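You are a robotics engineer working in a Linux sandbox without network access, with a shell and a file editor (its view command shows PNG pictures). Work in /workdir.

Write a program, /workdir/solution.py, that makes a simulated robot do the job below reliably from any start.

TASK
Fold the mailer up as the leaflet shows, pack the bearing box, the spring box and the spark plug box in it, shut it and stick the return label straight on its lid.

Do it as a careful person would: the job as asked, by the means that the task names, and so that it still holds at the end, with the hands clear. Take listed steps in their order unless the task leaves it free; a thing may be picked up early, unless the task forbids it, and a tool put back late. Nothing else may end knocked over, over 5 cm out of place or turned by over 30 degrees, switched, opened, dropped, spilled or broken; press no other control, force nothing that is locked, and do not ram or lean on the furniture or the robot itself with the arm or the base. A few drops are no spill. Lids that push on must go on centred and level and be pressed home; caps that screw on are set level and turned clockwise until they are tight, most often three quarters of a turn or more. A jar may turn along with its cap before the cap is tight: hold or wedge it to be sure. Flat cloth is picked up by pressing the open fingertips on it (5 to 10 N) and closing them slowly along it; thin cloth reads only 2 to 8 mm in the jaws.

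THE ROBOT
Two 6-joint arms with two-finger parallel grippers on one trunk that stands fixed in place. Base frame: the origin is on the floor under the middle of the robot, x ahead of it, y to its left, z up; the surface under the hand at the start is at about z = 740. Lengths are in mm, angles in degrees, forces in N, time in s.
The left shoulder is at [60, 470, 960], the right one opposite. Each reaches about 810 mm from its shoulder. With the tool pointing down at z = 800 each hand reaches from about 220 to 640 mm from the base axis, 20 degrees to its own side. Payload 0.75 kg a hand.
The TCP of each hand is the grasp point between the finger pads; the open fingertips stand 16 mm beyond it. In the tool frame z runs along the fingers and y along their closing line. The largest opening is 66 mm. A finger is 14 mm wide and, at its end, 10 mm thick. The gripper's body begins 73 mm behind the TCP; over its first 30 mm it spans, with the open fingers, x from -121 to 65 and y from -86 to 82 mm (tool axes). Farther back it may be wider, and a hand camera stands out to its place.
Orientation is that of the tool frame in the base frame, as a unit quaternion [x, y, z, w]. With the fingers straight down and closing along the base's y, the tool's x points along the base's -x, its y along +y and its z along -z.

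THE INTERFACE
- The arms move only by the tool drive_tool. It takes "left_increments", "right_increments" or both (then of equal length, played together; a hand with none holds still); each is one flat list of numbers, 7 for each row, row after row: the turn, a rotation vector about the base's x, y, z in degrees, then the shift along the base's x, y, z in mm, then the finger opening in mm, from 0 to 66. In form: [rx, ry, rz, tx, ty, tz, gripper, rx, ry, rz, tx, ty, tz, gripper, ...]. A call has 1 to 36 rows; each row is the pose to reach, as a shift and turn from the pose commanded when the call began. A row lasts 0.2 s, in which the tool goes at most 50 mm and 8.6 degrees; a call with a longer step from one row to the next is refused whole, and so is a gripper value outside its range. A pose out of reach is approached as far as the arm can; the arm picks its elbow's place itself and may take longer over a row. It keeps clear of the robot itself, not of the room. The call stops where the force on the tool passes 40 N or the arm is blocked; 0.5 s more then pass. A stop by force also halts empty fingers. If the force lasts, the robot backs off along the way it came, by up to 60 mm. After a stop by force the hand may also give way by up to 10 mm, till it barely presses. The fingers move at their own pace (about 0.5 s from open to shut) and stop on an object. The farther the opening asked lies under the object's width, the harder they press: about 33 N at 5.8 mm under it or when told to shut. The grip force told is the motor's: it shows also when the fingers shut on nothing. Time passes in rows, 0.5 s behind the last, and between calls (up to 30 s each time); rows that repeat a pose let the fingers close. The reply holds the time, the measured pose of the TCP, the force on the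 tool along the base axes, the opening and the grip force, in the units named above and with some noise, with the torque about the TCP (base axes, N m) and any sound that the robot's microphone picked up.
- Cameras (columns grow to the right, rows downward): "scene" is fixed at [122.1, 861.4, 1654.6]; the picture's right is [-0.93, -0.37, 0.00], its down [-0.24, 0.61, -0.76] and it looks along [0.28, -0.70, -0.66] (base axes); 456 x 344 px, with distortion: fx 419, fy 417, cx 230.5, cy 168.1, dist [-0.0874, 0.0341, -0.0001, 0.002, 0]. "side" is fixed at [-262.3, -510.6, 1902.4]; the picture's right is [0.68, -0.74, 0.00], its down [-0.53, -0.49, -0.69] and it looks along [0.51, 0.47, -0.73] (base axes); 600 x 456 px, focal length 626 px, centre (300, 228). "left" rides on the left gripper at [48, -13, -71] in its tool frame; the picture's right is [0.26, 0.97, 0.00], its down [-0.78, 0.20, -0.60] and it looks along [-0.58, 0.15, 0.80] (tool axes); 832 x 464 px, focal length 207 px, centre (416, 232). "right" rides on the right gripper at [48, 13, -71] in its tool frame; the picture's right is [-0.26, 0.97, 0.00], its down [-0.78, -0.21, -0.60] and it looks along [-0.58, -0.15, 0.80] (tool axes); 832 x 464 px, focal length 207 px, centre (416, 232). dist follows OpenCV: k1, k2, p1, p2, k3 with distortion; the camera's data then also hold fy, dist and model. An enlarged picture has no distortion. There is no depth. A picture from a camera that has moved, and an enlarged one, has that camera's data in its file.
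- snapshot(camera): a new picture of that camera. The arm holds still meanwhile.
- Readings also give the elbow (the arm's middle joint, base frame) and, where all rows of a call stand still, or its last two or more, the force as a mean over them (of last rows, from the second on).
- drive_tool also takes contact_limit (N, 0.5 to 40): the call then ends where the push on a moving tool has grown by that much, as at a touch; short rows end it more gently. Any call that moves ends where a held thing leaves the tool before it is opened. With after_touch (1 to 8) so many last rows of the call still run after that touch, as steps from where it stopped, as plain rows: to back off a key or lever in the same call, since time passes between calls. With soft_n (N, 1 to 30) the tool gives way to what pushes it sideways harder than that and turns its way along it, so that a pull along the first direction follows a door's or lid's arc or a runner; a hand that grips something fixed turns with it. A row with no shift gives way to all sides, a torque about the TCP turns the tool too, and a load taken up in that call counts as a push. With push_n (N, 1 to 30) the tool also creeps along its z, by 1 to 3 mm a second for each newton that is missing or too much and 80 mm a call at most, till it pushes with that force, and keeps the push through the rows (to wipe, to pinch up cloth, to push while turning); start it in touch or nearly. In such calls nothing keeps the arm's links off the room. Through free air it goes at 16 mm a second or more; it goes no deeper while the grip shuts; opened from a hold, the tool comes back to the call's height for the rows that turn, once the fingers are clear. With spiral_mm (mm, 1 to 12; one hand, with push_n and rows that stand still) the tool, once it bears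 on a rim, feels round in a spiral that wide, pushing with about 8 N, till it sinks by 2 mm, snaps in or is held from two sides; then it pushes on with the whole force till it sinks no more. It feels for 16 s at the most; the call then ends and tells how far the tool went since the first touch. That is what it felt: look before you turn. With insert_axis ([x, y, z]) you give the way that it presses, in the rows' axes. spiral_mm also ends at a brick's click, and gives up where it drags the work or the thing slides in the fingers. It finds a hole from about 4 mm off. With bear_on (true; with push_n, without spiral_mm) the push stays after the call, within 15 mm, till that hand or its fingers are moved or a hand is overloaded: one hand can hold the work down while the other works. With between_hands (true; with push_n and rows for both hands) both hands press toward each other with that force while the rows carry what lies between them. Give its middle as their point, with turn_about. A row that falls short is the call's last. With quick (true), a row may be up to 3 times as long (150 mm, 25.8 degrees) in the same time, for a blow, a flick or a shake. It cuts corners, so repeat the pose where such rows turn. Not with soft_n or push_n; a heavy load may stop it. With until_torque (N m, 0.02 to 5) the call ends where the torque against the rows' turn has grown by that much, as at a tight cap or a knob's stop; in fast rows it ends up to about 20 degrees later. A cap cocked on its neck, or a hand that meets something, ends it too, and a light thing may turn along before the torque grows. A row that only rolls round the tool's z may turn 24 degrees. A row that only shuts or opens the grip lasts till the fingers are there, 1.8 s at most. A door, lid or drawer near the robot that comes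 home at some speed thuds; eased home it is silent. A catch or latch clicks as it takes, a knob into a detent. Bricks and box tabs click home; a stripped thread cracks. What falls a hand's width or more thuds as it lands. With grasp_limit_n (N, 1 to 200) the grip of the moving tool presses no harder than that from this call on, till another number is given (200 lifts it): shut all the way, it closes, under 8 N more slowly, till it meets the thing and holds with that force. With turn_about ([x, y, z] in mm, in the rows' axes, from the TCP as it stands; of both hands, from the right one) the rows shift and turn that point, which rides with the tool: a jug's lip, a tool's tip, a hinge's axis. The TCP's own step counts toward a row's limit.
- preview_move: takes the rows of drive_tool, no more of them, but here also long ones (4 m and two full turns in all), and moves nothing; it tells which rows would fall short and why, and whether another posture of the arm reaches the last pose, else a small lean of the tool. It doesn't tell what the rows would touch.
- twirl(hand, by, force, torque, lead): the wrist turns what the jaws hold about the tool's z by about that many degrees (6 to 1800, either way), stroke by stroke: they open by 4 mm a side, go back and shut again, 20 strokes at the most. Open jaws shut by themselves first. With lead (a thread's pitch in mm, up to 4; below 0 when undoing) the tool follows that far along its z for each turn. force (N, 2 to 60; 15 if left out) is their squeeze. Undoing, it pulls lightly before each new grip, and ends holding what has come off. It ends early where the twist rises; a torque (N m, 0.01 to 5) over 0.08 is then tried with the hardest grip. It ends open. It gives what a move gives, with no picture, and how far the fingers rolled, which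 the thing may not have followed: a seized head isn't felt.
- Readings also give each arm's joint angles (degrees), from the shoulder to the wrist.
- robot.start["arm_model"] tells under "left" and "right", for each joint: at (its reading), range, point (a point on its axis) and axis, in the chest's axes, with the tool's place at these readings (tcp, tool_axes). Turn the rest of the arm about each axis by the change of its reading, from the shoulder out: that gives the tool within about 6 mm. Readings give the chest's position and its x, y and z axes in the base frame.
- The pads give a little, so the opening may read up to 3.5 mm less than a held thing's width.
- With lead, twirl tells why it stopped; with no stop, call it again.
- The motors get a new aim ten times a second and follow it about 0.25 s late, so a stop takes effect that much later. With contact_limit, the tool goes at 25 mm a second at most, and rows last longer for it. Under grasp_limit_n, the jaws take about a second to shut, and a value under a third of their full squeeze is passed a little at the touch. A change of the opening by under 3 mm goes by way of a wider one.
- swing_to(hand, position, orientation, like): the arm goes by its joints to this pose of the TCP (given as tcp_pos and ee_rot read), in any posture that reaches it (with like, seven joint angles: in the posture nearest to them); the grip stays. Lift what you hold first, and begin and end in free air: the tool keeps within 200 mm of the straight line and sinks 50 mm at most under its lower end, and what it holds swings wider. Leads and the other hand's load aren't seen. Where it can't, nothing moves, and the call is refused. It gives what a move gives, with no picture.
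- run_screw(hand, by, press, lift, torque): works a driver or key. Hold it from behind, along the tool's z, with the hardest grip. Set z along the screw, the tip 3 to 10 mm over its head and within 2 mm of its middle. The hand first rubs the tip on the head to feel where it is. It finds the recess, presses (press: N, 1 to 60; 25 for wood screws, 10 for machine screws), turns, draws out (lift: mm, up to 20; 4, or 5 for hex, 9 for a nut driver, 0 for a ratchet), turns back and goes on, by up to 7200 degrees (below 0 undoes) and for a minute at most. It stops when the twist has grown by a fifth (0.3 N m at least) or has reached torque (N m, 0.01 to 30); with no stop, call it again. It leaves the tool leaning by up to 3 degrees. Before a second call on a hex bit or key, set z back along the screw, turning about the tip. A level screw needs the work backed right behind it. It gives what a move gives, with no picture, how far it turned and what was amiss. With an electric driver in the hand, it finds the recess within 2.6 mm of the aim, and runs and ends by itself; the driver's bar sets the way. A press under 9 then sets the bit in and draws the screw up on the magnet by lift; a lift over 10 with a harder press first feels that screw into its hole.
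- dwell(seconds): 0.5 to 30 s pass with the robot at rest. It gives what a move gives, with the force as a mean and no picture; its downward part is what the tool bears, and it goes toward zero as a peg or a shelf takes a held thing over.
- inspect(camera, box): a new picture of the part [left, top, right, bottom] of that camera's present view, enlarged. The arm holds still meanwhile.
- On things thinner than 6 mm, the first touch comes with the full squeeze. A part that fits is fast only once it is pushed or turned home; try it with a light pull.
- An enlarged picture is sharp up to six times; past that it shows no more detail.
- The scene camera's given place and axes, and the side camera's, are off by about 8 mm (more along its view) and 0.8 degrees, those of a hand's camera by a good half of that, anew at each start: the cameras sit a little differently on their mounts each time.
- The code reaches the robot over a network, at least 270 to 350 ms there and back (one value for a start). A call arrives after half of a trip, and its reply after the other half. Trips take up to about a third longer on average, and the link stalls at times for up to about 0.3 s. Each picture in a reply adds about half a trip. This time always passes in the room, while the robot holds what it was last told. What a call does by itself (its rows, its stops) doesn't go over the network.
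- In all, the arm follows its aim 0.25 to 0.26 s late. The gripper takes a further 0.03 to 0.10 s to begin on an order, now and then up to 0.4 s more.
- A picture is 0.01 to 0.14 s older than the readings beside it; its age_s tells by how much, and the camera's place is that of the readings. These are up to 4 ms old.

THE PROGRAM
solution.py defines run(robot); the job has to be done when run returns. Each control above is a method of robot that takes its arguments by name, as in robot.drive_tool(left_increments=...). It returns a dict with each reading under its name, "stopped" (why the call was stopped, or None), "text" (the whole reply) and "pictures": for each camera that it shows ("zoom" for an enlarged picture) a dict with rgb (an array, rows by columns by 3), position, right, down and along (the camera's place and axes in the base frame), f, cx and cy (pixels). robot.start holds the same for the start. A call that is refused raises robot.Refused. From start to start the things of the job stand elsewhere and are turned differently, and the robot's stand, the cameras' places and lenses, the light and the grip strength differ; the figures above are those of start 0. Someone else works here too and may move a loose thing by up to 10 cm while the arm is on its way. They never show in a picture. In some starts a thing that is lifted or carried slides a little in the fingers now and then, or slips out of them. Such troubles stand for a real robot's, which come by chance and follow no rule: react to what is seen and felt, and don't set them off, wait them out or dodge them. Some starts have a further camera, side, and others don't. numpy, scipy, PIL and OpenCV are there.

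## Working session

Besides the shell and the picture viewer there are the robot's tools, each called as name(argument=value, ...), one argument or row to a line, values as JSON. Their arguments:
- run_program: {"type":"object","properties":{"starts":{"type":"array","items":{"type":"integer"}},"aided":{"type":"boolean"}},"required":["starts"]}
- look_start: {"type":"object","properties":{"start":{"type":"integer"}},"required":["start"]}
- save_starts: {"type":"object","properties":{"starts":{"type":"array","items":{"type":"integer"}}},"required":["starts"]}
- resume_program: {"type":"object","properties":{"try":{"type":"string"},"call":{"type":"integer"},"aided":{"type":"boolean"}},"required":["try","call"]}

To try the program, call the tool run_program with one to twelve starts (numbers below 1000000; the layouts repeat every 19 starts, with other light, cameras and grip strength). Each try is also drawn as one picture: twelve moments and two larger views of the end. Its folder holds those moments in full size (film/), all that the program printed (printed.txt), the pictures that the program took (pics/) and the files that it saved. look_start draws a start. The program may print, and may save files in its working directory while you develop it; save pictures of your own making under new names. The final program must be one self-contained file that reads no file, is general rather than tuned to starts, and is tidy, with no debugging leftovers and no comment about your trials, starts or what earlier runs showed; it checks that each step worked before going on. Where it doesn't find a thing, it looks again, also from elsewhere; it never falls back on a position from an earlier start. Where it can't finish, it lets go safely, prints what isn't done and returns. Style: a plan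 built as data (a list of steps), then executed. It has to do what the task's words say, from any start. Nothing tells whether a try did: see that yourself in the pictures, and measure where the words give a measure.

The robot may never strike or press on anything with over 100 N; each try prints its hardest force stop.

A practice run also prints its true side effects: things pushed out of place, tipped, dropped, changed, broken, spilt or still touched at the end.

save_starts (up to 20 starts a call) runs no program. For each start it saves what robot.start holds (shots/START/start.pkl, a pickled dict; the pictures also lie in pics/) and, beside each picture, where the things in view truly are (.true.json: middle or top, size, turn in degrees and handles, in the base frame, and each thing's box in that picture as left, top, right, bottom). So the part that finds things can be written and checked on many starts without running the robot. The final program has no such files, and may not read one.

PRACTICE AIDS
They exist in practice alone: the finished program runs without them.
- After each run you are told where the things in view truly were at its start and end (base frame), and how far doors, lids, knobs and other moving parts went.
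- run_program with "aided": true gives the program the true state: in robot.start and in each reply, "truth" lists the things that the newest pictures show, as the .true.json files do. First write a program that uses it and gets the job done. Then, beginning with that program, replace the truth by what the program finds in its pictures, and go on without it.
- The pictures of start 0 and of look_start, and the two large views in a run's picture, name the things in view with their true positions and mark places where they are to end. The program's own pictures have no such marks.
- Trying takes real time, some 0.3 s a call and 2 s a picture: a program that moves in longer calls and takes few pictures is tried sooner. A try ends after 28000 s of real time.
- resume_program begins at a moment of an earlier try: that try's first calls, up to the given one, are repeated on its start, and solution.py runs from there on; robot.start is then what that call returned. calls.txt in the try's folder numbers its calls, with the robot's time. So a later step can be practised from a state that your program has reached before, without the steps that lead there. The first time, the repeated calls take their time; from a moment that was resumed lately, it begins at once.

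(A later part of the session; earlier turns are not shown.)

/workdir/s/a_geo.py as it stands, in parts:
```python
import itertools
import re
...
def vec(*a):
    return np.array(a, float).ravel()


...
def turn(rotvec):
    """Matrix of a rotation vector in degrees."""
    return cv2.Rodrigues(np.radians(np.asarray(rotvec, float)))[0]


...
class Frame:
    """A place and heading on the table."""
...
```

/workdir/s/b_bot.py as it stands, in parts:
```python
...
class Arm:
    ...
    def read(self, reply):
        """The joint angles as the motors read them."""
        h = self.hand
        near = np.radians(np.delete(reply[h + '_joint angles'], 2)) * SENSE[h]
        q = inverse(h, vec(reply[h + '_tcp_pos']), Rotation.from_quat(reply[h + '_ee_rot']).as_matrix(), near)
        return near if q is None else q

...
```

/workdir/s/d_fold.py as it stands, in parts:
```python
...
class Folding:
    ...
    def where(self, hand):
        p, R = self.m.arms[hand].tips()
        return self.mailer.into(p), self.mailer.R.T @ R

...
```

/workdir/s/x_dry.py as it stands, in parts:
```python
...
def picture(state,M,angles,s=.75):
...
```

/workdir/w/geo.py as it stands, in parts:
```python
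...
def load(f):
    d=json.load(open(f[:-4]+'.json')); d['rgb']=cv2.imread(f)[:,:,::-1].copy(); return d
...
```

run_program(
  starts=[0,2,5,10,11,13,14,16],
  aided=true,
)

```text
start 0: the program ran to its end; ended at 112 s after 55 calls; force stops 0; side effects: none; picture: runs/062_start0/film.png
truly, at the start (base frame, mm): mailer middle [374.0, -22.0, 741.0], turned -84.0 degrees; bearing box middle [595.0, 392.0, 749.0], turned -48.0 degrees; mailer inside top [378.0, -21.0, 743.0], turned -84.0 degrees; spring box middle [424.0, 280.0, 749.0], turned 48.0 degrees; spark plug box middle [605.0, 232.0, 751.0], turned 101.0 degrees; return label middle [554.0, -312.0, 815.0], turned -120.0 degrees; mailer front wall middle [287.0, -30.0, 741.0], turned to 0.0 degrees (shut 90.0, open 0.0); mailer right outer wall middle [388.0, -156.0, 741.0], turned to -0.0 degrees (shut 90.0, open 0.0); mailer right front ear middle [300.0, -155.0, 741.0], turned to -0.0 degrees (shut 90.0, open 0.0); mailer right wall top middle [391.0, -191.0, 741.0], turned to 0.0 degrees (shut 90.0, open 0.0); mailer back wall middle [462.0, -13.0, 741.0], turned to -0.0 degrees (shut 90.0, open 0.0); mailer right back ear middle [473.0, -138.0, 741.0], turned to 0.0 degrees (shut 90.0, open 0.0); mailer right inner wall middle [394.0, -225.0, 741.0], turned to 0.0 degrees (shut 90.0, open 0.0); mailer left front ear middle [276.0, 94.0, 741.0], turned to -0.0 degrees (shut 90.0, open 0.0); mailer left outer wall middle [361.0, 113.0, 741.0], turned to -0.0 degrees (shut 90.0, open 0.0); mailer left back ear middle [448.0, 111.0, 741.0], turned to 0.0 degrees (shut 90.0, open 0.0)
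truly, at the end (base frame, mm): mailer middle [374.0, -22.0, 741.0], turned -84.0 degrees; bearing box middle [595.0, 392.0, 749.0], turned -48.0 degrees; mailer inside top [378.0, -21.0, 743.0], turned -84.0 degrees; spring box middle [424.0, 280.0, 749.0], turned 48.0 degrees; spark plug box middle [605.0, 232.0, 751.0], turned 101.0 degrees; return label middle [554.0, -312.0, 815.0], turned -120.0 degrees; label feeder middle [591.0, -334.0, 777.0], turned -120.0 degrees; mailer left lid wing middle [537.0, 110.0, 741.0], turned to 0.0 degrees (shut 90.0, open 0.0); mailer left back ear middle [448.0, 111.0, 741.0], turned to 0.0 degrees (shut 90.0, open 0.0); mailer right inner wall middle [394.0, -225.0, 741.0], turned to 0.0 degrees (shut 90.0, open 0.0); mailer tuck flap middle [630.0, 4.0, 741.0], turned to -0.0 degrees (shut 90.0, open 0.0); mailer right back ear middle [473.0, -138.0, 741.0], turned to 0.0 degrees (shut 90.0, open 0.0); mailer right lid wing middle [560.0, -119.0, 741.0], turned to 0.0 degrees (shut 90.0, open 0.0); mailer leaflet middle [801.0, 41.0, 873.0], turned -91.0 degrees; mailer right wall top middle [391.0, -191.0, 741.0], turned to 0.0 degrees (shut 90.0, open 0.0); mailer lid middle [548.0, -5.0, 741.0], turned to -0.0 degrees (shut 90.0, open 0.0)
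truly, parts that move: mailer front wall turns from 90 (shut) to 0 (open) degrees: 0 at the start, 0 to 0 on the way, 0 at the end; mailer right outer wall turns from 90 (shut) to 0 (open) degrees: -0 at the start, -0 to -0 on the way, -0 at the end; mailer right front ear turns from 90 (shut) to 0 (open) degrees: -0 at the start, -0 to -0 on the way, -0 at the end; mailer right wall top turns from 90 (shut) to 0 (open) degrees: 0 at the start, 0 to 0 on the way, 0 at the end; mailer back wall turns from 90 (shut) to 0 (open) degrees: -0 at the start, -0 to -0 on the way, -0 at the end; mailer right back ear turns from 90 (shut) to 0 (open) degrees: 0 at the start, 0 to 0 on the way, 0 at the end; mailer right inner wall turns from 90 (shut) to 0 (open) degrees: 0 at the start, 0 to 0 on the way, 0 at the end; mailer left front ear turns from 90 (shut) to 0 (open) degrees: -0 at the start, -0 to -0 on the way, -0 at the end
{'mailer leaflet': ([801.0, 41.0, 873.0], -91.0)}

start 2: the program ran to its end; ended at 104 s after 52 calls; force stops 0; side effects: none; picture: runs/062_start2/film.png
truly, at the start (base frame, mm): mailer middle [342.0, -66.0, 741.0], turned -107.0 degrees; bearing box middle [541.0, 364.0, 749.0], turned -149.0 degrees; mailer inside top [346.0, -67.0, 743.0], turned -107.0 degrees; spring box middle [575.0, 189.0, 749.0], turned -44.0 degrees; spark plug box middle [460.0, 235.0, 751.0], turned 104.0 degrees; return label middle [635.0, -400.0, 815.0], turned -129.0 degrees; mailer right outer wall middle [303.0, -195.0, 741.0], turned to -0.0 degrees (shut 90.0, open 0.0); mailer back wall middle [426.0, -91.0, 741.0], turned to -0.0 degrees (shut 90.0, open 0.0); mailer right back ear middle [389.0, -210.0, 741.0], turned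 to 0.0 degrees (shut 90.0, open 0.0); mailer front wall middle [258.0, -41.0, 741.0], turned to 0.0 degrees (shut 90.0, open 0.0); mailer right wall top middle [293.0, -229.0, 741.0], turned to 0.0 degrees (shut 90.0, open 0.0); mailer right front ear middle [223.0, -161.0, 741.0], turned to -0.0 degrees (shut 90.0, open 0.0); mailer left front ear middle [294.0, 79.0, 741.0], turned to -0.0 degrees (shut 90.0, open 0.0); mailer left inner wall middle [400.0, 130.0, 741.0], turned to 0.0 degrees (shut 90.0, open 0.0); mailer left wall top middle [390.0, 97.0, 741.0], turned to 0.0 degrees (shut 90.0, open 0.0); mailer right inner wall middle [284.0, -261.0, 741.0], turned to 0.0 degrees (shut 90.0, open 0.0)
truly, at the end (base frame, mm): mailer middle [342.0, -66.0, 741.0], turned -107.0 degrees; bearing box middle [541.0, 364.0, 749.0], turned -149.0 degrees; mailer inside top [346.0, -67.0, 743.0], turned -107.0 degrees; spring box middle [575.0, 189.0, 749.0], turned -44.0 degrees; spark plug box middle [460.0, 235.0, 751.0], turned 104.0 degrees; return label middle [635.0, -400.0, 815.0], turned -129.0 degrees; mailer left inner wall middle [400.0, 130.0, 741.0], turned to 0.0 degrees (shut 90.0, open 0.0); mailer left wall top middle [390.0, 97.0, 741.0], turned to 0.0 degrees (shut 90.0, open 0.0); mailer left outer wall middle [380.0, 64.0, 741.0], turned to -0.0 degrees (shut 90.0, open 0.0); mailer left back ear middle [460.0, 29.0, 741.0], turned to 0.0 degrees (shut 90.0, open 0.0); mailer left front ear middle [294.0, 79.0, 741.0], turned to -0.0 degrees (shut 90.0, open 0.0); mailer right wall top middle [293.0, -229.0, 741.0], turned to 0.0 degrees (shut 90.0, open 0.0); mailer right outer wall middle [303.0, -195.0, 741.0], turned to -0.0 degrees (shut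 90.0, open 0.0); mailer right inner wall middle [284.0, -261.0, 741.0], turned to 0.0 degrees (shut 90.0, open 0.0); mailer right back ear middle [389.0, -210.0, 741.0], turned to 0.0 degrees (shut 90.0, open 0.0); mailer left lid wing middle [542.0, -5.0, 741.0], turned to 0.0 degrees (shut 90.0, open 0.0)
truly, parts that move: mailer right outer wall turns from 90 (shut) to 0 (open) degrees: -0 at the start, -0 to -0 on the way, -0 at the end; mailer back wall turns from 90 (shut) to 0 (open) degrees: -0 at the start, -0 to -0 on the way, -0 at the end; mailer right back ear turns from 90 (shut) to 0 (open) degrees: 0 at the start, 0 to 0 on the way, 0 at the end; mailer front wall turns from 90 (shut) to 0 (open) degrees: 0 at the start, 0 to 0 on the way, 0 at the end; mailer right wall top turns from 90 (shut) to 0 (open) degrees: 0 at the start, 0 to 0 on the way, 0 at the end; mailer right front ear turns from 90 (shut) to 0 (open) degrees: -0 at the start, -0 to -0 on the way, -0 at the end; mailer left front ear turns from 90 (shut) to 0 (open) degrees: -0 at the start, -0 to -0 on the way, -0 at the end; mailer left inner wall turns from 90 (shut) to 0 (open) degrees: 0 at the start, 0 to 0 on the way, 0 at the end
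label the right hand cannot reach [ 636. -418.  895.]
{'mailer leaflet': ([787.0, 62.0, 873.0], -83.0)}

start 5: the program ran to its end; ended at 99 s after 51 calls; force stops 0; side effects: none; picture: runs/062_start5/film.png
truly, at the start (base frame, mm): mailer middle [465.0, 20.0, 741.0], turned 106.0 degrees; bearing box middle [551.0, 372.0, 749.0], turned -24.0 degrees; mailer inside top [461.0, 19.0, 743.0], turned 106.0 degrees; spring box middle [332.0, 302.0, 749.0], turned 6.0 degrees; spark plug box middle [670.0, 286.0, 751.0], turned -102.0 degrees; return label middle [440.0, -383.0, 815.0], turned -73.0 degrees; mailer right inner wall middle [410.0, 216.0, 741.0], turned to 0.0 degrees (shut 90.0, open 0.0); mailer right wall top middle [419.0, 183.0, 741.0], turned to 0.0 degrees (shut 90.0, open 0.0); mailer right outer wall middle [428.0, 150.0, 741.0], turned to -0.0 degrees (shut 90.0, open 0.0); mailer right front ear middle [515.0, 163.0, 741.0], turned to -0.0 degrees (shut 90.0, open 0.0); mailer lid middle [297.0, -27.0, 741.0], turned to -0.0 degrees (shut 90.0, open 0.0); mailer right back ear middle [348.0, 117.0, 741.0], turned to 0.0 degrees (shut 90.0, open 0.0); mailer tuck flap middle [217.0, -50.0, 741.0], turned to -0.0 degrees (shut 90.0, open 0.0); mailer left lid wing middle [328.0, -138.0, 741.0], turned to 0.0 degrees (shut 90.0, open 0.0); mailer back wall middle [380.0, -4.0, 741.0], turned to -0.0 degrees (shut 90.0, open 0.0); mailer right lid wing middle [265.0, 84.0, 741.0], turned to 0.0 degrees (shut 90.0, open 0.0)
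truly, at the end (base frame, mm): mailer middle [465.0, 20.0, 741.0], turned 106.0 degrees; bearing box middle [551.0, 372.0, 749.0], turned -24.0 degrees; mailer inside top [461.0, 19.0, 743.0], turned 106.0 degrees; spring box middle [332.0, 302.0, 749.0], turned 6.0 degrees; spark plug box middle [670.0, 286.0, 751.0], turned -102.0 degrees; return label middle [440.0, -383.0, 815.0], turned -73.0 degrees; label feeder middle [481.0, -371.0, 777.0], turned -73.0 degrees; mailer right inner wall middle [410.0, 216.0, 741.0], turned to 0.0 degrees (shut 90.0, open 0.0); mailer right wall top middle [419.0, 183.0, 741.0], turned to 0.0 degrees (shut 90.0, open 0.0); mailer right outer wall middle [428.0, 150.0, 741.0], turned to -0.0 degrees (shut 90.0, open 0.0); mailer right back ear middle [348.0, 117.0, 741.0], turned to 0.0 degrees (shut 90.0, open 0.0); mailer right front ear middle [515.0, 163.0, 741.0], turned to -0.0 degrees (shut 90.0, open 0.0); mailer right lid wing middle [265.0, 84.0, 741.0], turned to 0.0 degrees (shut 90.0, open 0.0); mailer left inner wall middle [520.0, -177.0, 741.0], turned to 0.0 degrees (shut 90.0, open 0.0); mailer left wall top middle [511.0, -144.0, 741.0], turned to 0.0 degrees (shut 90.0, open 0.0); mailer left back ear middle [415.0, -124.0, 741.0], turned to 0.0 degrees (shut 90.0, open 0.0)
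truly, parts that move: mailer right inner wall turns from 90 (shut) to 0 (open) degrees: 0 at the start, 0 to 0 on the way, 0 at the end; mailer right wall top turns from 90 (shut) to 0 (open) degrees: 0 at the start, 0 to 0 on the way, 0 at the end; mailer right outer wall turns from 90 (shut) to 0 (open) degrees: -0 at the start, -0 to -0 on the way, -0 at the end; mailer right front ear turns from 90 (shut) to 0 (open) degrees: -0 at the start, -0 to -0 on the way, -0 at the end; mailer lid turns from 90 (shut) to 0 (open) degrees: -0 at the start, -0 to -0 on the way, -0 at the end; mailer right back ear turns from 90 (shut) to 0 (open) degrees: 0 at the start, 0 to 0 on the way, 0 at the end; mailer tuck flap turns from 90 (shut) to 0 (open) degrees: -0 at the start, -0 to -0 on the way, -0 at the end; mailer left lid wing turns from 90 (shut) to 0 (open) degrees: 0 at the start, 0 to 0 on the way, 0 at the end
spark plug box the left hand cannot reach [670. 286. 850.]
{}

start 10: the program ran to its end; ended at 96 s after 51 calls; force stops 0; side effects: none; picture: runs/062_start10/film.png
truly, at the start (base frame, mm): mailer middle [357.0, -96.0, 741.0], turned -59.0 degrees; bearing box middle [501.0, 156.0, 749.0], turned 104.0 degrees; mailer inside top [360.0, -94.0, 743.0], turned -59.0 degrees; spring box middle [437.0, 379.0, 749.0], turned 136.0 degrees; spark plug box middle [444.0, 259.0, 751.0], turned 20.0 degrees; return label middle [602.0, -296.0, 815.0], turned -93.0 degrees; mailer right outer wall middle [427.0, -212.0, 741.0], turned to -0.0 degrees (shut 90.0, open 0.0); mailer right front ear middle [347.0, -248.0, 741.0], turned to -0.0 degrees (shut 90.0, open 0.0); mailer front wall middle [282.0, -142.0, 741.0],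 turned to 0.0 degrees (shut 90.0, open 0.0); mailer right wall top middle [445.0, -241.0, 741.0], turned to 0.0 degrees (shut 90.0, open 0.0); mailer right back ear middle [496.0, -158.0, 741.0], turned to 0.0 degrees (shut 90.0, open 0.0); mailer back wall middle [432.0, -51.0, 741.0], turned to -0.0 degrees (shut 90.0, open 0.0); mailer right inner wall middle [462.0, -271.0, 741.0], turned to 0.0 degrees (shut 90.0, open 0.0); mailer left lid wing middle [447.0, 93.0, 741.0], turned to 0.0 degrees (shut 90.0, open 0.0); mailer right lid wing middle [566.0, -104.0, 741.0], turned to 0.0 degrees (shut 90.0, open 0.0); mailer left back ear middle [366.0, 56.0, 741.0], turned to 0.0 degrees (shut 90.0, open 0.0)
truly, at the end (base frame, mm): mailer middle [357.0, -96.0, 741.0], turned -59.0 degrees; bearing box middle [501.0, 156.0, 749.0], turned 104.0 degrees; mailer inside top [360.0, -94.0, 743.0], turned -59.0 degrees; spring box middle [437.0, 379.0, 749.0], turned 136.0 degrees; spark plug box middle [444.0, 259.0, 751.0], turned 20.0 degrees; return label middle [602.0, -296.0, 815.0], turned -93.0 degrees; mailer left lid wing middle [447.0, 93.0, 741.0], turned to 0.0 degrees (shut 90.0, open 0.0); mailer left back ear middle [366.0, 56.0, 741.0], turned to 0.0 degrees (shut 90.0, open 0.0); mailer right front ear middle [347.0, -248.0, 741.0], turned to -0.0 degrees (shut 90.0, open 0.0); mailer tuck flap middle [577.0, 37.0, 741.0], turned to -0.0 degrees (shut 90.0, open 0.0); mailer left inner wall middle [251.0, 78.0, 741.0], turned to 0.0 degrees (shut 90.0, open 0.0); mailer left wall top middle [269.0, 49.0, 741.0], turned to 0.0 degrees (shut 90.0, open 0.0); mailer lid middle [506.0, -6.0, 741.0], turned to -0.0 degrees (shut 90.0, open 0.0); mailer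 right outer wall middle [427.0, -212.0, 741.0], turned to -0.0 degrees (shut 90.0, open 0.0); mailer right wall top middle [445.0, -241.0, 741.0], turned to 0.0 degrees (shut 90.0, open 0.0); mailer front wall middle [282.0, -142.0, 741.0], turned to 0.0 degrees (shut 90.0, open 0.0)
truly, parts that move: mailer right outer wall turns from 90 (shut) to 0 (open) degrees: -0 at the start, -0 to -0 on the way, -0 at the end; mailer right front ear turns from 90 (shut) to 0 (open) degrees: -0 at the start, -0 to -0 on the way, -0 at the end; mailer front wall turns from 90 (shut) to 0 (open) degrees: 0 at the start, 0 to 0 on the way, 0 at the end; mailer right wall top turns from 90 (shut) to 0 (open) degrees: 0 at the start, 0 to 0 on the way, 0 at the end; mailer right back ear turns from 90 (shut) to 0 (open) degrees: 0 at the start, 0 to 0 on the way, 0 at the end; mailer back wall turns from 90 (shut) to 0 (open) degrees: -0 at the start, -0 to -0 on the way, -0 at the end; mailer right inner wall turns from 90 (shut) to 0 (open) degrees: 0 at the start, 0 to 0 on the way, 0 at the end; mailer left lid wing turns from 90 (shut) to 0 (open) degrees: 0 at the start, 0 to 0 on the way, 0 at the end
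label the right hand cannot reach [ 613. -310.  895.]
{'mailer leaflet': ([761.0, 61.0, 873.0], -86.0)}

start 11: the program ran to its end; ended at 107 s after 55 calls; force stops 0; side effects: none; picture: runs/062_start11/film.png
truly, at the start (base frame, mm): mailer middle [246.0, -76.0, 741.0], turned -119.0 degrees; bearing box middle [331.0, 279.0, 749.0], turned 108.0 degrees; mailer inside top [249.0, -78.0, 743.0], turned -119.0 degrees; spring box middle [352.0, 372.0, 749.0], turned -70.0 degrees; spark plug box middle [444.0, 228.0, 751.0], turned 161.0 degrees; return label middle [454.0, -435.0, 815.0], turned -50.0 degrees; mailer back wall middle [323.0, -119.0, 741.0], turned to -0.0 degrees (shut 90.0, open 0.0); mailer lid middle [398.0, -161.0, 741.0], turned to -0.0 degrees (shut 90.0, open 0.0); mailer left back ear middle [383.0, -9.0, 741.0], turned to 0.0 degrees (shut 90.0, open 0.0); mailer left lid wing middle [455.0, -61.0, 741.0], turned to 0.0 degrees (shut 90.0, open 0.0); mailer right back ear middle [260.0, -227.0, 741.0], turned to 0.0 degrees (shut 90.0, open 0.0); mailer left outer wall middle [312.0, 42.0, 741.0], turned to -0.0 degrees (shut 90.0, open 0.0); mailer right lid wing middle [342.0, -262.0, 741.0], turned to 0.0 degrees (shut 90.0, open 0.0); mailer tuck flap middle [470.0, -201.0, 741.0], turned to -0.0 degrees (shut 90.0, open 0.0); mailer left inner wall middle [346.0, 102.0, 741.0], turned to 0.0 degrees (shut 90.0, open 0.0); mailer left wall top middle [329.0, 73.0, 741.0], turned to 0.0 degrees (shut 90.0, open 0.0)
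truly, at the end (base frame, mm): mailer middle [246.0, -76.0, 741.0], turned -119.0 degrees; bearing box middle [331.0, 279.0, 749.0], turned 108.0 degrees; mailer inside top [249.0, -78.0, 743.0], turned -119.0 degrees; spring box middle [352.0, 372.0, 749.0], turned -70.0 degrees; spark plug box middle [444.0, 228.0, 751.0], turned 161.0 degrees; return label middle [454.0, -435.0, 815.0], turned -50.0 degrees; label feeder middle [487.0, -407.0, 777.0], turned -50.0 degrees; mailer left inner wall middle [346.0, 102.0, 741.0], turned to 0.0 degrees (shut 90.0, open 0.0); mailer left wall top middle [329.0, 73.0, 741.0], turned to 0.0 degrees (shut 90.0, open 0.0); mailer left outer wall middle [312.0, 42.0, 741.0], turned to -0.0 degrees (shut 90.0, open 0.0); mailer left back ear middle [383.0, -9.0, 741.0], turned to 0.0 degrees (shut 90.0, open 0.0); mailer leaflet middle [688.0, 77.0, 873.0], turned -86.0 degrees; mailer right lid wing middle [342.0, -262.0, 741.0], turned to 0.0 degrees (shut 90.0, open 0.0); mailer left front ear middle [231.0, 76.0, 741.0], turned to -0.0 degrees (shut 90.0, open 0.0); mailer tuck flap middle [470.0, -201.0, 741.0], turned to -0.0 degrees (shut 90.0, open 0.0); mailer left lid wing middle [455.0, -61.0, 741.0], turned to 0.0 degrees (shut 90.0, open 0.0)
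truly, parts that move: mailer back wall turns from 90 (shut) to 0 (open) degrees: -0 at the start, -0 to -0 on the way, -0 at the end; mailer lid turns from 90 (shut) to 0 (open) degrees: -0 at the start, -0 to -0 on the way, -0 at the end; mailer left back ear turns from 90 (shut) to 0 (open) degrees: 0 at the start, 0 to 0 on the way, 0 at the end; mailer left lid wing turns from 90 (shut) to 0 (open) degrees: 0 at the start, 0 to 0 on the way, 0 at the end; mailer right back ear turns from 90 (shut) to 0 (open) degrees: 0 at the start, 0 to 0 on the way, 0 at the end; mailer left outer wall turns from 90 (shut) to 0 (open) degrees: -0 at the start, -0 to -0 on the way, -0 at the end; mailer right lid wing turns from 90 (shut) to 0 (open) degrees: 0 at the start, 0 to 0 on the way, 0 at the end; mailer tuck flap turns from 90 (shut) to 0 (open) degrees: -0 at the start, -0 to -0 on the way, -0 at the end
{'mailer leaflet': ([688.0, 77.0, 873.0], -86.0)}

start 13: the program ran to its end; ended at 103 s after 54 calls; force stops 0; side effects: none; picture: runs/062_start13/film.png
truly, at the start (base frame, mm): mailer middle [329.0, 16.0, 741.0], turned -89.0 degrees; bearing box middle [503.0, 439.0, 749.0], turned 165.0 degrees; mailer inside top [333.0, 16.0, 743.0], turned -89.0 degrees; spring box middle [468.0, 249.0, 749.0], turned -161.0 degrees; spark plug box middle [594.0, 366.0, 751.0], turned -113.0 degrees; return label middle [452.0, -254.0, 815.0], turned -103.0 degrees; mailer front wall middle [241.0, 14.0, 741.0], turned to 0.0 degrees (shut 90.0, open 0.0); mailer left inner wall middle [323.0, 220.0, 741.0], turned to 0.0 degrees (shut 90.0, open 0.0); mailer right front ear middle [245.0, -111.0, 741.0], turned to -0.0 degrees (shut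 90.0, open 0.0); mailer right outer wall middle [332.0, -119.0, 741.0], turned to -0.0 degrees (shut 90.0, open 0.0); mailer left wall top middle [324.0, 186.0, 741.0], turned to 0.0 degrees (shut 90.0, open 0.0); mailer back wall middle [417.0, 18.0, 741.0], turned to -0.0 degrees (shut 90.0, open 0.0); mailer right wall top middle [333.0, -154.0, 741.0], turned to 0.0 degrees (shut 90.0, open 0.0); mailer left front ear middle [239.0, 139.0, 741.0], turned to -0.0 degrees (shut 90.0, open 0.0); mailer left outer wall middle [325.0, 151.0, 741.0], turned to -0.0 degrees (shut 90.0, open 0.0); mailer right back ear middle [418.0, -107.0, 741.0], turned to 0.0 degrees (shut 90.0, open 0.0)
truly, at the end (base frame, mm): mailer middle [329.0, 16.0, 741.0], turned -89.0 degrees; bearing box middle [503.0, 439.0, 749.0], turned 165.0 degrees; mailer inside top [333.0, 16.0, 743.0], turned -89.0 degrees; spring box middle [468.0, 249.0, 749.0], turned -161.0 degrees; spark plug box middle [594.0, 366.0, 751.0], turned -113.0 degrees; return label middle [452.0, -254.0, 815.0], turned -103.0 degrees; label feeder middle [494.0, -264.0, 777.0], turned -103.0 degrees; mailer right inner wall middle [334.0, -188.0, 741.0], turned to 0.0 degrees (shut 90.0, open 0.0); mailer right back ear middle [418.0, -107.0, 741.0], turned to 0.0 degrees (shut 90.0, open 0.0); mailer right wall top middle [333.0, -154.0, 741.0], turned to 0.0 degrees (shut 90.0, open 0.0); mailer right lid wing middle [506.0, -95.0, 741.0], turned to 0.0 degrees (shut 90.0, open 0.0); mailer leaflet middle [761.0, 181.0, 873.0], turned -86.0 degrees; mailer right outer wall middle [332.0, -119.0, 741.0], turned to -0.0 degrees (shut 90.0, open 0.0); mailer left lid wing middle [500.0, 135.0, 741.0], turned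 to 0.0 degrees (shut 90.0, open 0.0); mailer left back ear middle [412.0, 143.0, 741.0], turned to 0.0 degrees (shut 90.0, open 0.0); mailer right front ear middle [245.0, -111.0, 741.0], turned to -0.0 degrees (shut 90.0, open 0.0)
truly, parts that move: mailer front wall turns from 90 (shut) to 0 (open) degrees: 0 at the start, 0 to 0 on the way, 0 at the end; mailer left inner wall turns from 90 (shut) to 0 (open) degrees: 0 at the start, 0 to 0 on the way, 0 at the end; mailer right front ear turns from 90 (shut) to 0 (open) degrees: -0 at the start, -0 to -0 on the way, -0 at the end; mailer right outer wall turns from 90 (shut) to 0 (open) degrees: -0 at the start, -0 to -0 on the way, -0 at the end; mailer left wall top turns from 90 (shut) to 0 (open) degrees: 0 at the start, 0 to 0 on the way, 0 at the end; mailer back wall turns from 90 (shut) to 0 (open) degrees: -0 at the start, -0 to -0 on the way, -0 at the end; mailer right wall top turns from 90 (shut) to 0 (open) degrees: 0 at the start, 0 to 0 on the way, 0 at the end; mailer left front ear turns from 90 (shut) to 0 (open) degrees: -0 at the start, -0 to -0 on the way, -0 at the end
{'mailer leaflet': ([761.0, 181.0, 873.0], -86.0)}

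start 14: the program ran to its end; ended at 102 s after 51 calls; force stops 0; side effects: none; picture: runs/062_start14/film.png
truly, at the start (base frame, mm): mailer middle [368.0, 41.0, 741.0], turned -100.0 degrees; bearing box middle [742.0, 273.0, 749.0], turned -8.0 degrees; mailer inside top [372.0, 40.0, 743.0], turned -100.0 degrees; spring box middle [505.0, 355.0, 749.0], turned -138.0 degrees; spark plug box middle [387.0, 374.0, 751.0], turned 79.0 degrees; return label middle [590.0, -357.0, 815.0], turned -81.0 degrees; mailer right outer wall middle [344.0, -92.0, 741.0], turned to -0.0 degrees (shut 90.0, open 0.0); mailer right wall top middle [338.0, -126.0, 741.0], turned to 0.0 degrees (shut 90.0, open 0.0); mailer right front ear middle [261.0, -66.0, 741.0], turned to -0.0 degrees (shut 90.0, open 0.0); mailer right back ear middle [431.0, -97.0, 741.0], turned to 0.0 degrees (shut 90.0, open 0.0); mailer right inner wall middle [332.0, -160.0, 741.0], turned to 0.0 degrees (shut 90.0, open 0.0); mailer front wall middle [282.0, 57.0, 741.0], turned to -0.0 degrees (shut 90.0, open 0.0); mailer back wall middle [455.0, 25.0, 741.0], turned to -0.0 degrees (shut 90.0, open 0.0); mailer left inner wall middle [405.0, 242.0, 741.0], turned to 0.0 degrees (shut 90.0, open 0.0); mailer left wall top middle [399.0, 208.0, 741.0], turned to 0.0 degrees (shut 90.0, open 0.0); mailer left outer wall middle [393.0, 174.0, 741.0], turned to -0.0 degrees (shut 90.0, open 0.0)
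truly, at the end (base frame, mm): mailer middle [368.0, 41.0, 741.0], turned -100.0 degrees; bearing box middle [742.0, 273.0, 749.0], turned -8.0 degrees; mailer inside top [372.0, 40.0, 743.0], turned -100.0 degrees; spring box middle [505.0, 355.0, 749.0], turned -138.0 degrees; spark plug box middle [387.0, 374.0, 751.0], turned 79.0 degrees; return label middle [590.0, -357.0, 815.0], turned -81.0 degrees; label feeder middle [632.0, -351.0, 777.0], turned -81.0 degrees; mailer left inner wall middle [405.0, 242.0, 741.0], turned to 0.0 degrees (shut 90.0, open 0.0); mailer left wall top middle [399.0, 208.0, 741.0], turned to 0.0 degrees (shut 90.0, open 0.0); mailer left outer wall middle [393.0, 174.0, 741.0], turned to -0.0 degrees (shut 90.0, open 0.0); mailer left front ear middle [306.0, 180.0, 741.0], turned to -0.0 degrees (shut 90.0, open 0.0); mailer left back ear middle [476.0, 149.0, 741.0], turned to 0.0 degrees (shut 90.0, open 0.0); mailer right lid wing middle [520.0, -104.0, 741.0], turned to 0.0 degrees (shut 90.0, open 0.0); mailer left lid wing middle [561.0, 123.0, 741.0], turned to 0.0 degrees (shut 90.0, open 0.0); mailer front wall middle [282.0, 57.0, 741.0], turned to -0.0 degrees (shut 90.0, open 0.0); mailer right back ear middle [431.0, -97.0, 741.0], turned to 0.0 degrees (shut 90.0, open 0.0)
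truly, parts that move: mailer right outer wall turns from 90 (shut) to 0 (open) degrees: -0 at the start, -0 to -0 on the way, -0 at the end; mailer right wall top turns from 90 (shut) to 0 (open) degrees: 0 at the start, 0 to 0 on the way, 0 at the end; mailer right front ear turns from 90 (shut) to 0 (open) degrees: -0 at the start, -0 to -0 on the way, -0 at the end; mailer right back ear turns from 90 (shut) to 0 (open) degrees: 0 at the start, 0 to 0 on the way, 0 at the end; mailer right inner wall turns from 90 (shut) to 0 (open) degrees: 0 at the start, 0 to 0 on the way, 0 at the end; mailer front wall turns from 90 (shut) to 0 (open) degrees: -0 at the start, -0 to -0 on the way, -0 at the end; mailer back wall turns from 90 (shut) to 0 (open) degrees: -0 at the start, -0 to -0 on the way, -0 at the end; mailer left inner wall turns from 90 (shut) to 0 (open) degrees: 0 at the start, 0 to 0 on the way, 0 at the end
bearing box the left hand cannot reach [742. 273. 850.]
{}

start 16: the program ran to its end; ended at 103 s after 54 calls; force stops 0; side effects: none; picture: runs/062_start16/film.png
truly, at the start (base frame, mm): mailer middle [350.0, -137.0, 741.0], turned -94.0 degrees; bearing box middle [463.0, 213.0, 749.0], turned 100.0 degrees; mailer inside top [354.0, -137.0, 743.0], turned -94.0 degrees; spring box middle [658.0, 266.0, 749.0], turned 122.0 degrees; spark plug box middle [309.0, 340.0, 751.0], turned -133.0 degrees; return label middle [480.0, -356.0, 815.0], turned -91.0 degrees; mailer left inner wall middle [363.0, 67.0, 741.0], turned to 0.0 degrees (shut 90.0, open 0.0); mailer front wall middle [262.0, -131.0, 741.0], turned to 0.0 degrees (shut 90.0, open 0.0); mailer left wall top middle [361.0, 33.0, 741.0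], turned to 0.0 degrees (shut 90.0, open 0.0); mailer back wall middle [438.0, -143.0, 741.0], turned to -0.0 degrees (shut 90.0, open 0.0); mailer left outer wall middle [358.0, -2.0, 741.0], turned to -0.0 degrees (shut 90.0, open 0.0); mailer left front ear middle [271.0, -7.0, 741.0], turned to -0.0 degrees (shut 90.0, open 0.0); mailer left back ear middle [444.0, -18.0, 741.0], turned to 0.0 degrees (shut 90.0, open 0.0); mailer right outer wall middle [341.0, -272.0, 741.0], turned to -0.0 degrees (shut 90.0, open 0.0); mailer right front ear middle [255.0, -256.0, 741.0], turned to -0.0 degrees (shut 90.0, open 0.0); mailer right back ear middle [428.0, -267.0, 741.0], turned to 0.0 degrees (shut 90.0, open 0.0)
truly, at the end (base frame, mm): mailer middle [350.0, -137.0, 741.0], turned -94.0 degrees; bearing box middle [463.0, 213.0, 749.0], turned 100.0 degrees; mailer inside top [354.0, -137.0, 743.0], turned -94.0 degrees; spring box middle [658.0, 266.0, 749.0], turned 122.0 degrees; spark plug box middle [309.0, 340.0, 751.0], turned -133.0 degrees; return label middle [480.0, -356.0, 815.0], turned -91.0 degrees; label feeder middle [523.0, -357.0, 777.0], turned -91.0 degrees; mailer right lid wing middle [517.0, -263.0, 741.0], turned to 0.0 degrees (shut 90.0, open 0.0); mailer right back ear middle [428.0, -267.0, 741.0], turned to 0.0 degrees (shut 90.0, open 0.0); mailer right inner wall middle [336.0, -341.0, 741.0], turned to 0.0 degrees (shut 90.0, open 0.0); mailer right wall top middle [339.0, -306.0, 741.0], turned to 0.0 degrees (shut 90.0, open 0.0); mailer right outer wall middle [341.0, -272.0, 741.0], turned to -0.0 degrees (shut 90.0, open 0.0); mailer lid middle [524.0, -148.0, 741.0], turned to -0.0 degrees (shut 90.0, open 0.0);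 mailer back wall middle [438.0, -143.0, 741.0], turned to -0.0 degrees (shut 90.0, open 0.0); mailer tuck flap middle [606.0, -154.0, 741.0], turned to -0.0 degrees (shut 90.0, open 0.0); mailer left inner wall middle [363.0, 67.0, 741.0], turned to 0.0 degrees (shut 90.0, open 0.0)
truly, parts that move: mailer left inner wall turns from 90 (shut) to 0 (open) degrees: 0 at the start, 0 to 0 on the way, 0 at the end; mailer front wall turns from 90 (shut) to 0 (open) degrees: 0 at the start, 0 to 0 on the way, 0 at the end; mailer left wall top turns from 90 (shut) to 0 (open) degrees: 0 at the start, 0 to 0 on the way, 0 at the end; mailer back wall turns from 90 (shut) to 0 (open) degrees: -0 at the start, -0 to -0 on the way, -0 at the end; mailer left outer wall turns from 90 (shut) to 0 (open) degrees: -0 at the start, -0 to -0 on the way, -0 at the end; mailer left front ear turns from 90 (shut) to 0 (open) degrees: -0 at the start, -0 to -0 on the way, -0 at the end; mailer left back ear turns from 90 (shut) to 0 (open) degrees: 0 at the start, 0 to 0 on the way, 0 at the end; mailer right outer wall turns from 90 (shut) to 0 (open) degrees: -0 at the start, -0 to -0 on the way, -0 at the end
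{'mailer leaflet': ([791.0, -37.0, 873.0], -82.0)}
```

```bash
cd /workdir; python3 - <<'E'
import pickle,cv2,numpy as np
L=pickle.load(open('runs/062_start11/views.pkl','rb'))
print(L[-1]['truth']['mailer leaflet'])
ims=[cv2.resize(l['pic']['rgb'][:,:,::-1],None,fx=.45,fy=.45,interpolation=cv2.INTER_AREA) for l in L]
cv2.imwrite('w/a.png',np.vstack([np.hstack(ims[i:i+4]) for i in range(0,24,4)]))
E
```

```text
{'name': 'mailer leaflet', 'centre': [688.0, 77.0, 873.0], 'size': [420.0, 193.0, 265.0], 'yaw': -86.0, 'tilt': 0, 'foot_top_z': [740.0, 1005.0]}
```

View /workdir/w/a.png

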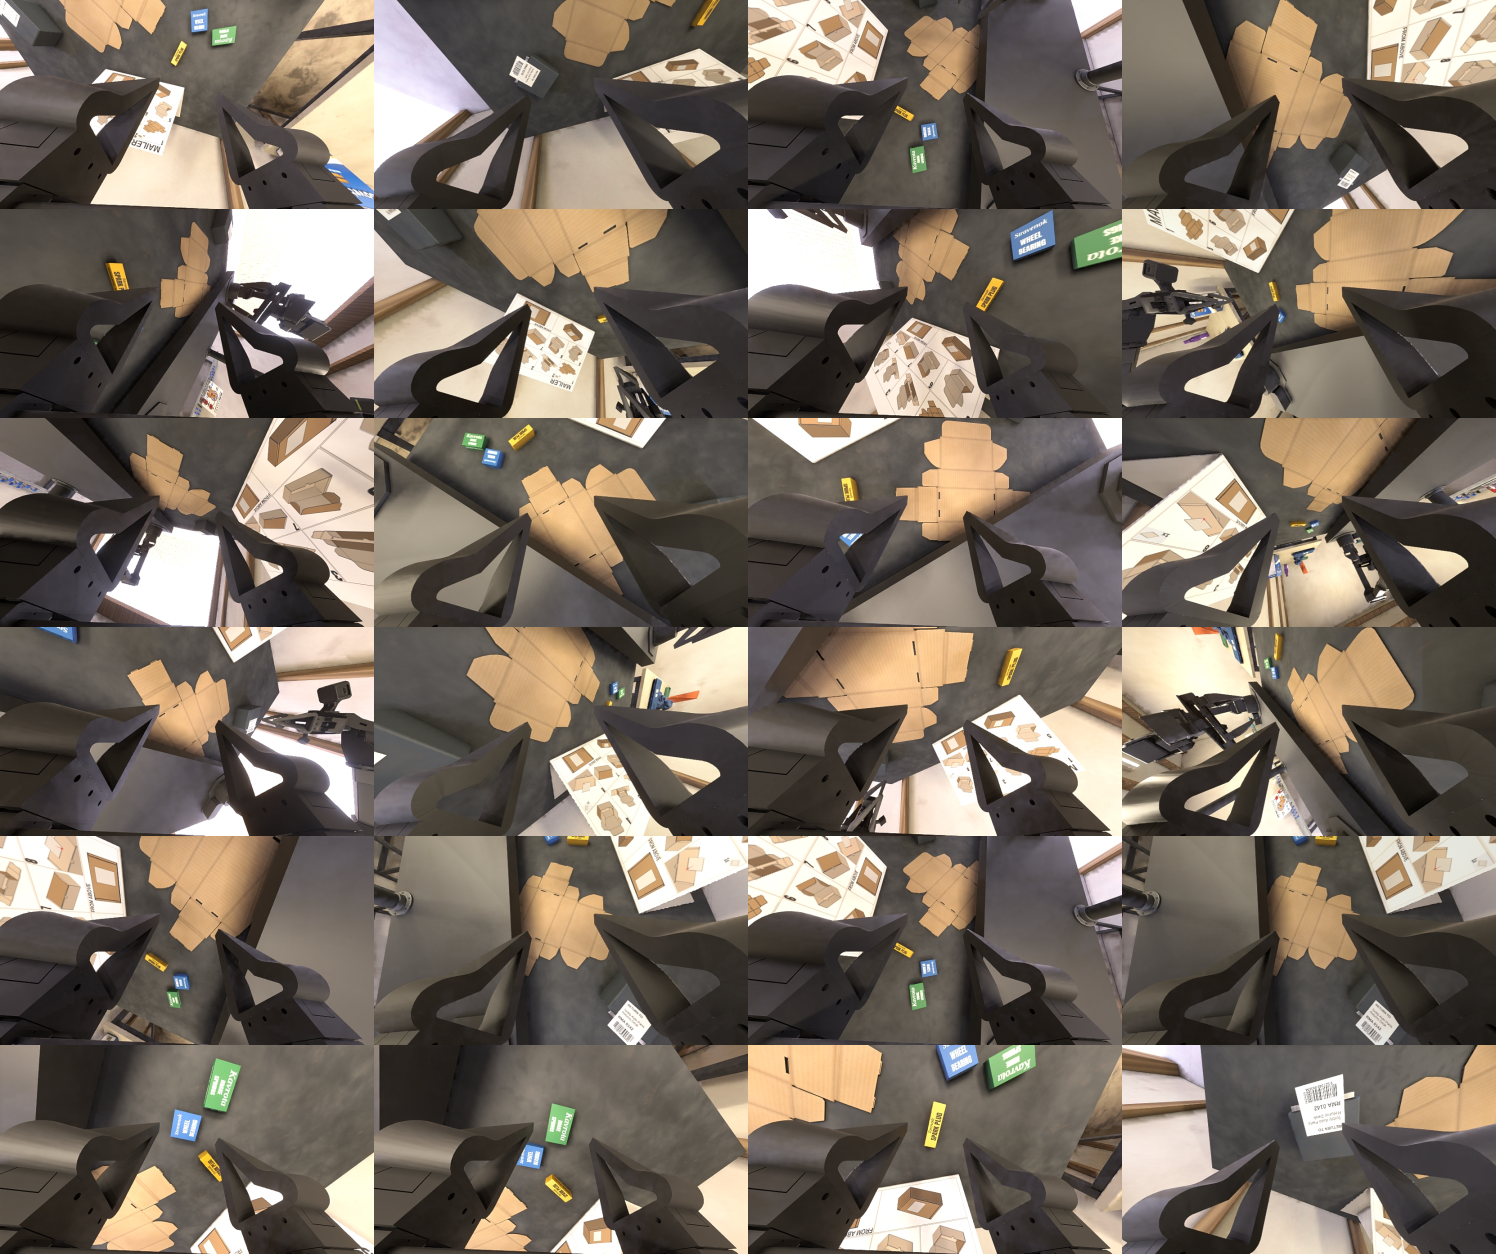

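```bash
cd /workdir
cat > w/t4.py <<'E'
import pickle,cv2,numpy as np
rows=[]
for k,i in ((0,2),(2,5),(5,7),(10,19),(13,6),(14,3),(16,10)):
    L=pickle.load(open(f'runs/062_start{k}/views.pkl','rb')); rgb=L[i]['pic']['rgb']
    f=cv2.GaussianBlur(rgb.astype(np.float32),(0,0),.8); R,G,B=f.transpose(2,0,1); S=R+G+B+20
    a=(R-B)/S; b=(G-(R+B)/2)/S
    c=lambda x:cv2.applyColorMap(np.clip(x,0,255).astype(np.uint8),cv2.COLORMAP_TURBO)
    rows.append(cv2.resize(np.hstack([rgb[:,:,::-1],c((a+.1)*640),c((b+.1)*1280)]),None,fx=.45,fy=.45,interpolation=cv2.INTER_AREA))
cv2.imwrite('w/a.png',np.vstack(rows))
E
python3 w/t4.py
```

```text
(no output)
```

View /workdir/w/a.png

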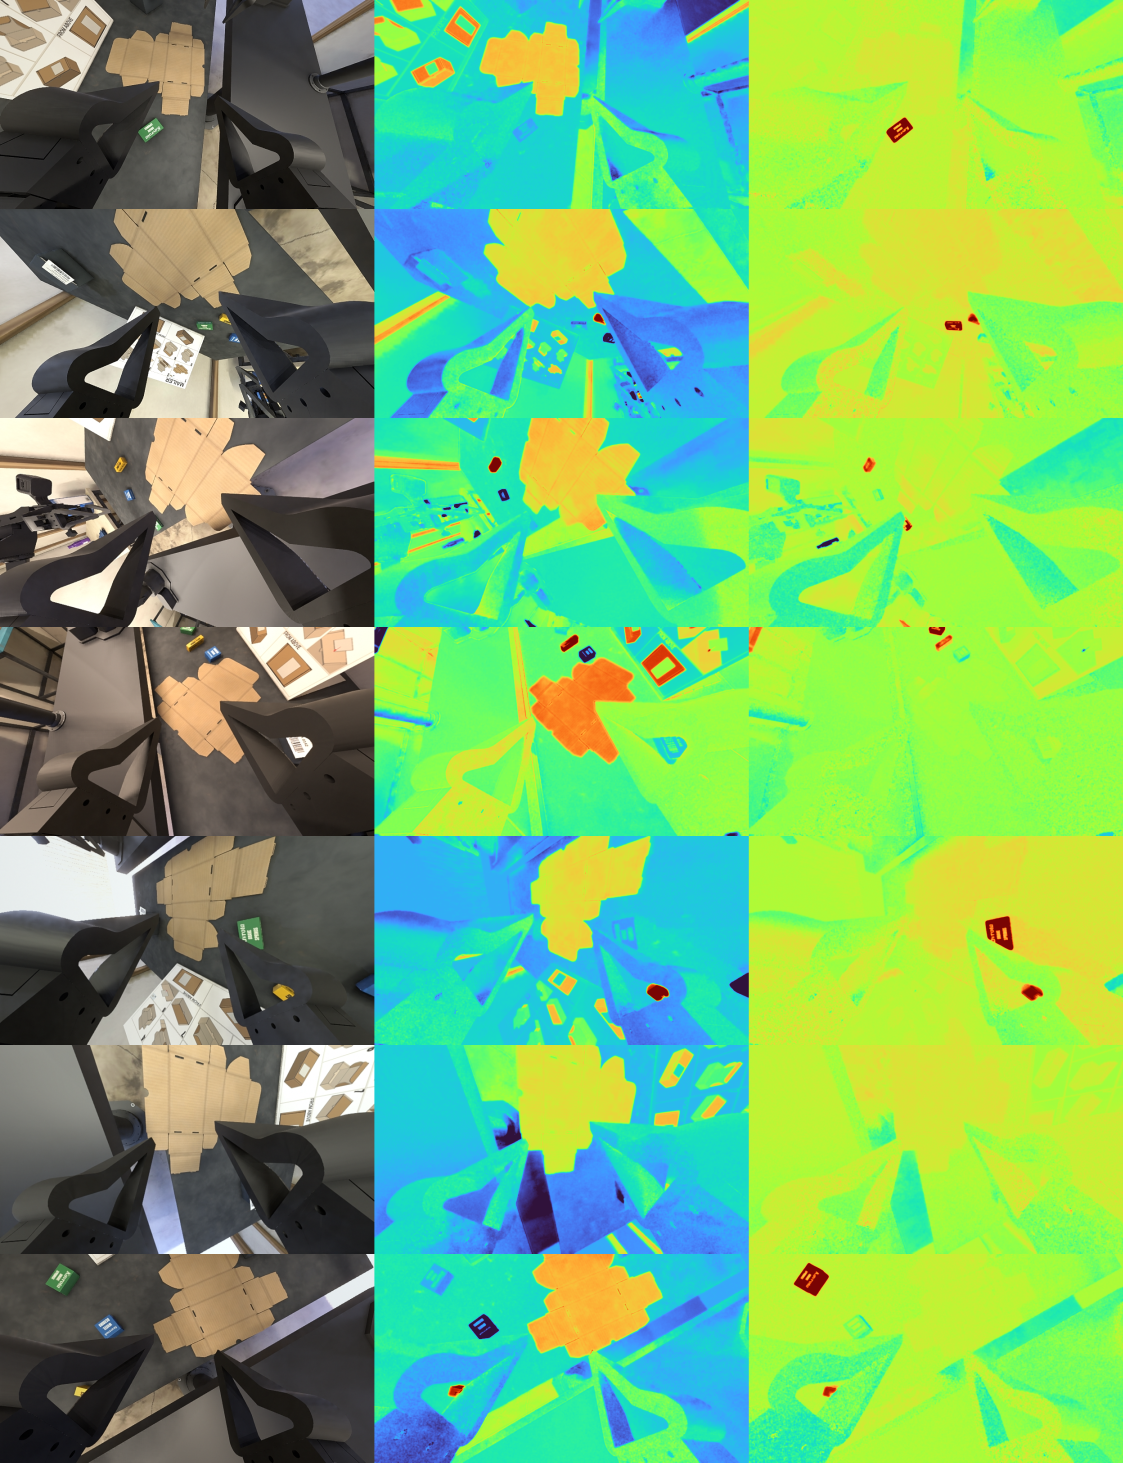

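```bash
cd /workdir; cat > s/c_see.py <<'E'


# ---------------------------------------------------------------- seeing

PLATFORM_EDGE, PLATFORM_TOP = 178.0, 835.0


def ramp(x, low, high):
    """From -1 at low to 1 at high."""
    return np.clip((2 * x - low - high) / (high - low), -1, 1)


def polygon(uv):
    return (np.clip(uv, -2e4, 2e4) * 16).round().astype(np.int32)


class View:
    """A picture, its camera's true place as far as that is known, and how like each kind of thing its pixels are."""

    def __init__(self, picture):
        self.R = np.column_stack([picture['right'], picture['down'], picture['along']])
        self.position, self.f, self.centre = vec(picture['position']), picture['f'], vec(picture['cx'], picture['cy']) - 0.5
        rgb = picture['rgb'].astype(np.float32)
        grey = np.median(rgb[abs(rgb.sum(2) - 210) < 130], axis=0)
        rgb *= (grey.mean() / grey).astype(np.float32)
        self.card = np.sqrt(np.maximum(rgb[..., 0] - 0.7 * rgb[..., 2], 0) + 10)
        red, green, blue = cv2.split(cv2.GaussianBlur(rgb, (0, 0), 0.7))
        total = red + green + blue + 20
        warm, leafy = (red - blue) / total, (2 * green - red - blue) / total
        self.like = {'mailer': np.minimum(ramp(warm, 0.06, 0.125), ramp(warm, 0.35, 0.28)),
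                     'bearing box': ramp(warm, -0.1, -0.2),
                     'spring box': np.minimum(ramp(leafy, 0.12, 0.26), ramp(warm, 0.25, 0.15)),
                     'spark plug box': np.minimum(ramp(warm, 0.24, 0.34), ramp(leafy, 0.04, 0.12)),
                     'paper': ramp(blue, 115, 165) - ramp(warm, 0.06, 0.12) - 1}
        self.clear = np.ones(total.shape, np.uint8)

    def moved(self, change):
        """The same picture from a camera that is turned and shifted a little."""
        view = copy.copy(self)
        view.R, view.position = turn(change[:3]) @ self.R, self.position + change[3:]
        return view

    def depth(self, points):
        return (points - self.position) @ self.R[:, 2]

    def project(self, points):
        local = (points - self.position) @ self.R
        return local[..., :2] / np.maximum(local[..., 2:], 1) * self.f + self.centre

    def outline(self, corners):
        """The outline in the picture of a convex body, as far as it lies before the camera."""
        depth = self.depth(corners) - 5
        ahead, behind, a, b = corners[depth > 0], corners[depth <= 0], depth[depth > 0], depth[depth <= 0]
        cut = ahead[:, None] + (behind - ahead[:, None]) * (a[:, None] / (a[:, None] - b))[..., None]
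        return cv2.convexHull(polygon(self.project(np.vstack([ahead, cut.reshape(-1, 3)])))) if len(ahead) else None

    def hide(self, bodies):
        """Leave out what lies behind these convex bodies."""
        for outline in map(self.outline, bodies):
            if outline is not None:
                cv2.fillConvexPoly(self.clear, outline, 0, shift=4)
        self.clear = cv2.erode(self.clear, np.ones((9, 9), np.uint8))

    def evidence(self, thing):
        return np.maximum(self.like[thing], -1) * self.clear

    def sample(self, image, uv):
        return cv2.remap(image, uv.astype(np.float32), None, cv2.INTER_LINEAR)


def search(views, thing, z, inside, outside, region, yaws, cell=4):
    """Where on the level z a flat shape fits best, and how well (up to 1).

    The thing is to be seen within the outlines `inside`, and not in the rest of those `outside`.
    """
    size = int(np.linalg.norm(np.vstack(outside)[:, :2], axis=1).max() / cell) + 2
    (x0, x1), (y0, y1) = region
    x, y = np.meshgrid(np.arange(x0 - size * cell, x1 + size * cell, cell), np.arange(y0 - size * cell, y1 + size * cell, cell))
    grid = np.dstack([x, y, x * 0 + z])
    seen = sum(v.sample(v.evidence(thing), v.project(grid)) for v in views)
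    plan = (seen / (0.5 + sum(v.sample(v.clear, v.project(grid)) for v in views))).astype(np.float32)
    best = None, -1
    for yaw in yaws:
        shape = np.zeros((2 * size + 1,) * 2, np.float32)
        for value, outlines in ((-1, outside), (1, inside)):
            for outline in outlines:
                cv2.fillPoly(shape, [polygon((outline @ turn(Z * yaw).T)[:, :2] / cell + size)], value, shift=4)
        shape /= np.where(shape > 0, (shape > 0).sum(), (shape < 0).sum()) * 2
        _, score, _, (column, row) = cv2.minMaxLoc(cv2.matchTemplate(plan, shape, cv2.TM_CCORR))
        if score > best[1]:
            best = Frame(x0 + column * cell, y0 + row * cell, yaw), score
    return best
E
sed -i 's/^import itertools/import copy\nimport itertools/' s/a_geo.py
cat > w/see.py <<'E'
import sys,pickle,time
for f in ('a_geo','b_bot','c_see'): exec(open(f'/workdir/s/{f}.py').read())
np.set_printoptions(precision=1, suppress=True, linewidth=200)
KS=(0,2,5,10,11,13,14,16)
def load(k): return pickle.load(open(f'/workdir/runs/062_start{k}/views.pkl','rb'))
E
cat > w/t4.py <<'E'
exec(open('/workdir/w/see.py').read())
rows=[]
for k in KS:
    L=load(k); row=[]
    for l in (L[0],L[1],L[-2],L[-1]):
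        v=View(l['pic']); im=l['pic']['rgb'][:,:,::-1]//3
        for n,c in (('paper',(255,255,255)),('mailer',(0,110,220)),('bearing box',(255,80,0)),('spring box',(0,255,0)),('spark plug box',(0,255,255))):
            a=((np.maximum(v.like[n],-1)+1)/2)[...,None]; im=im*(1-a)+a*c
        row.append(cv2.resize(im.astype(np.uint8),None,fx=.42,fy=.42,interpolation=cv2.INTER_AREA))
    rows.append(np.hstack(row))
cv2.imwrite('w/a.png',np.vstack(rows))
E
python3 w/t4.py
```

```text
(no output)
```

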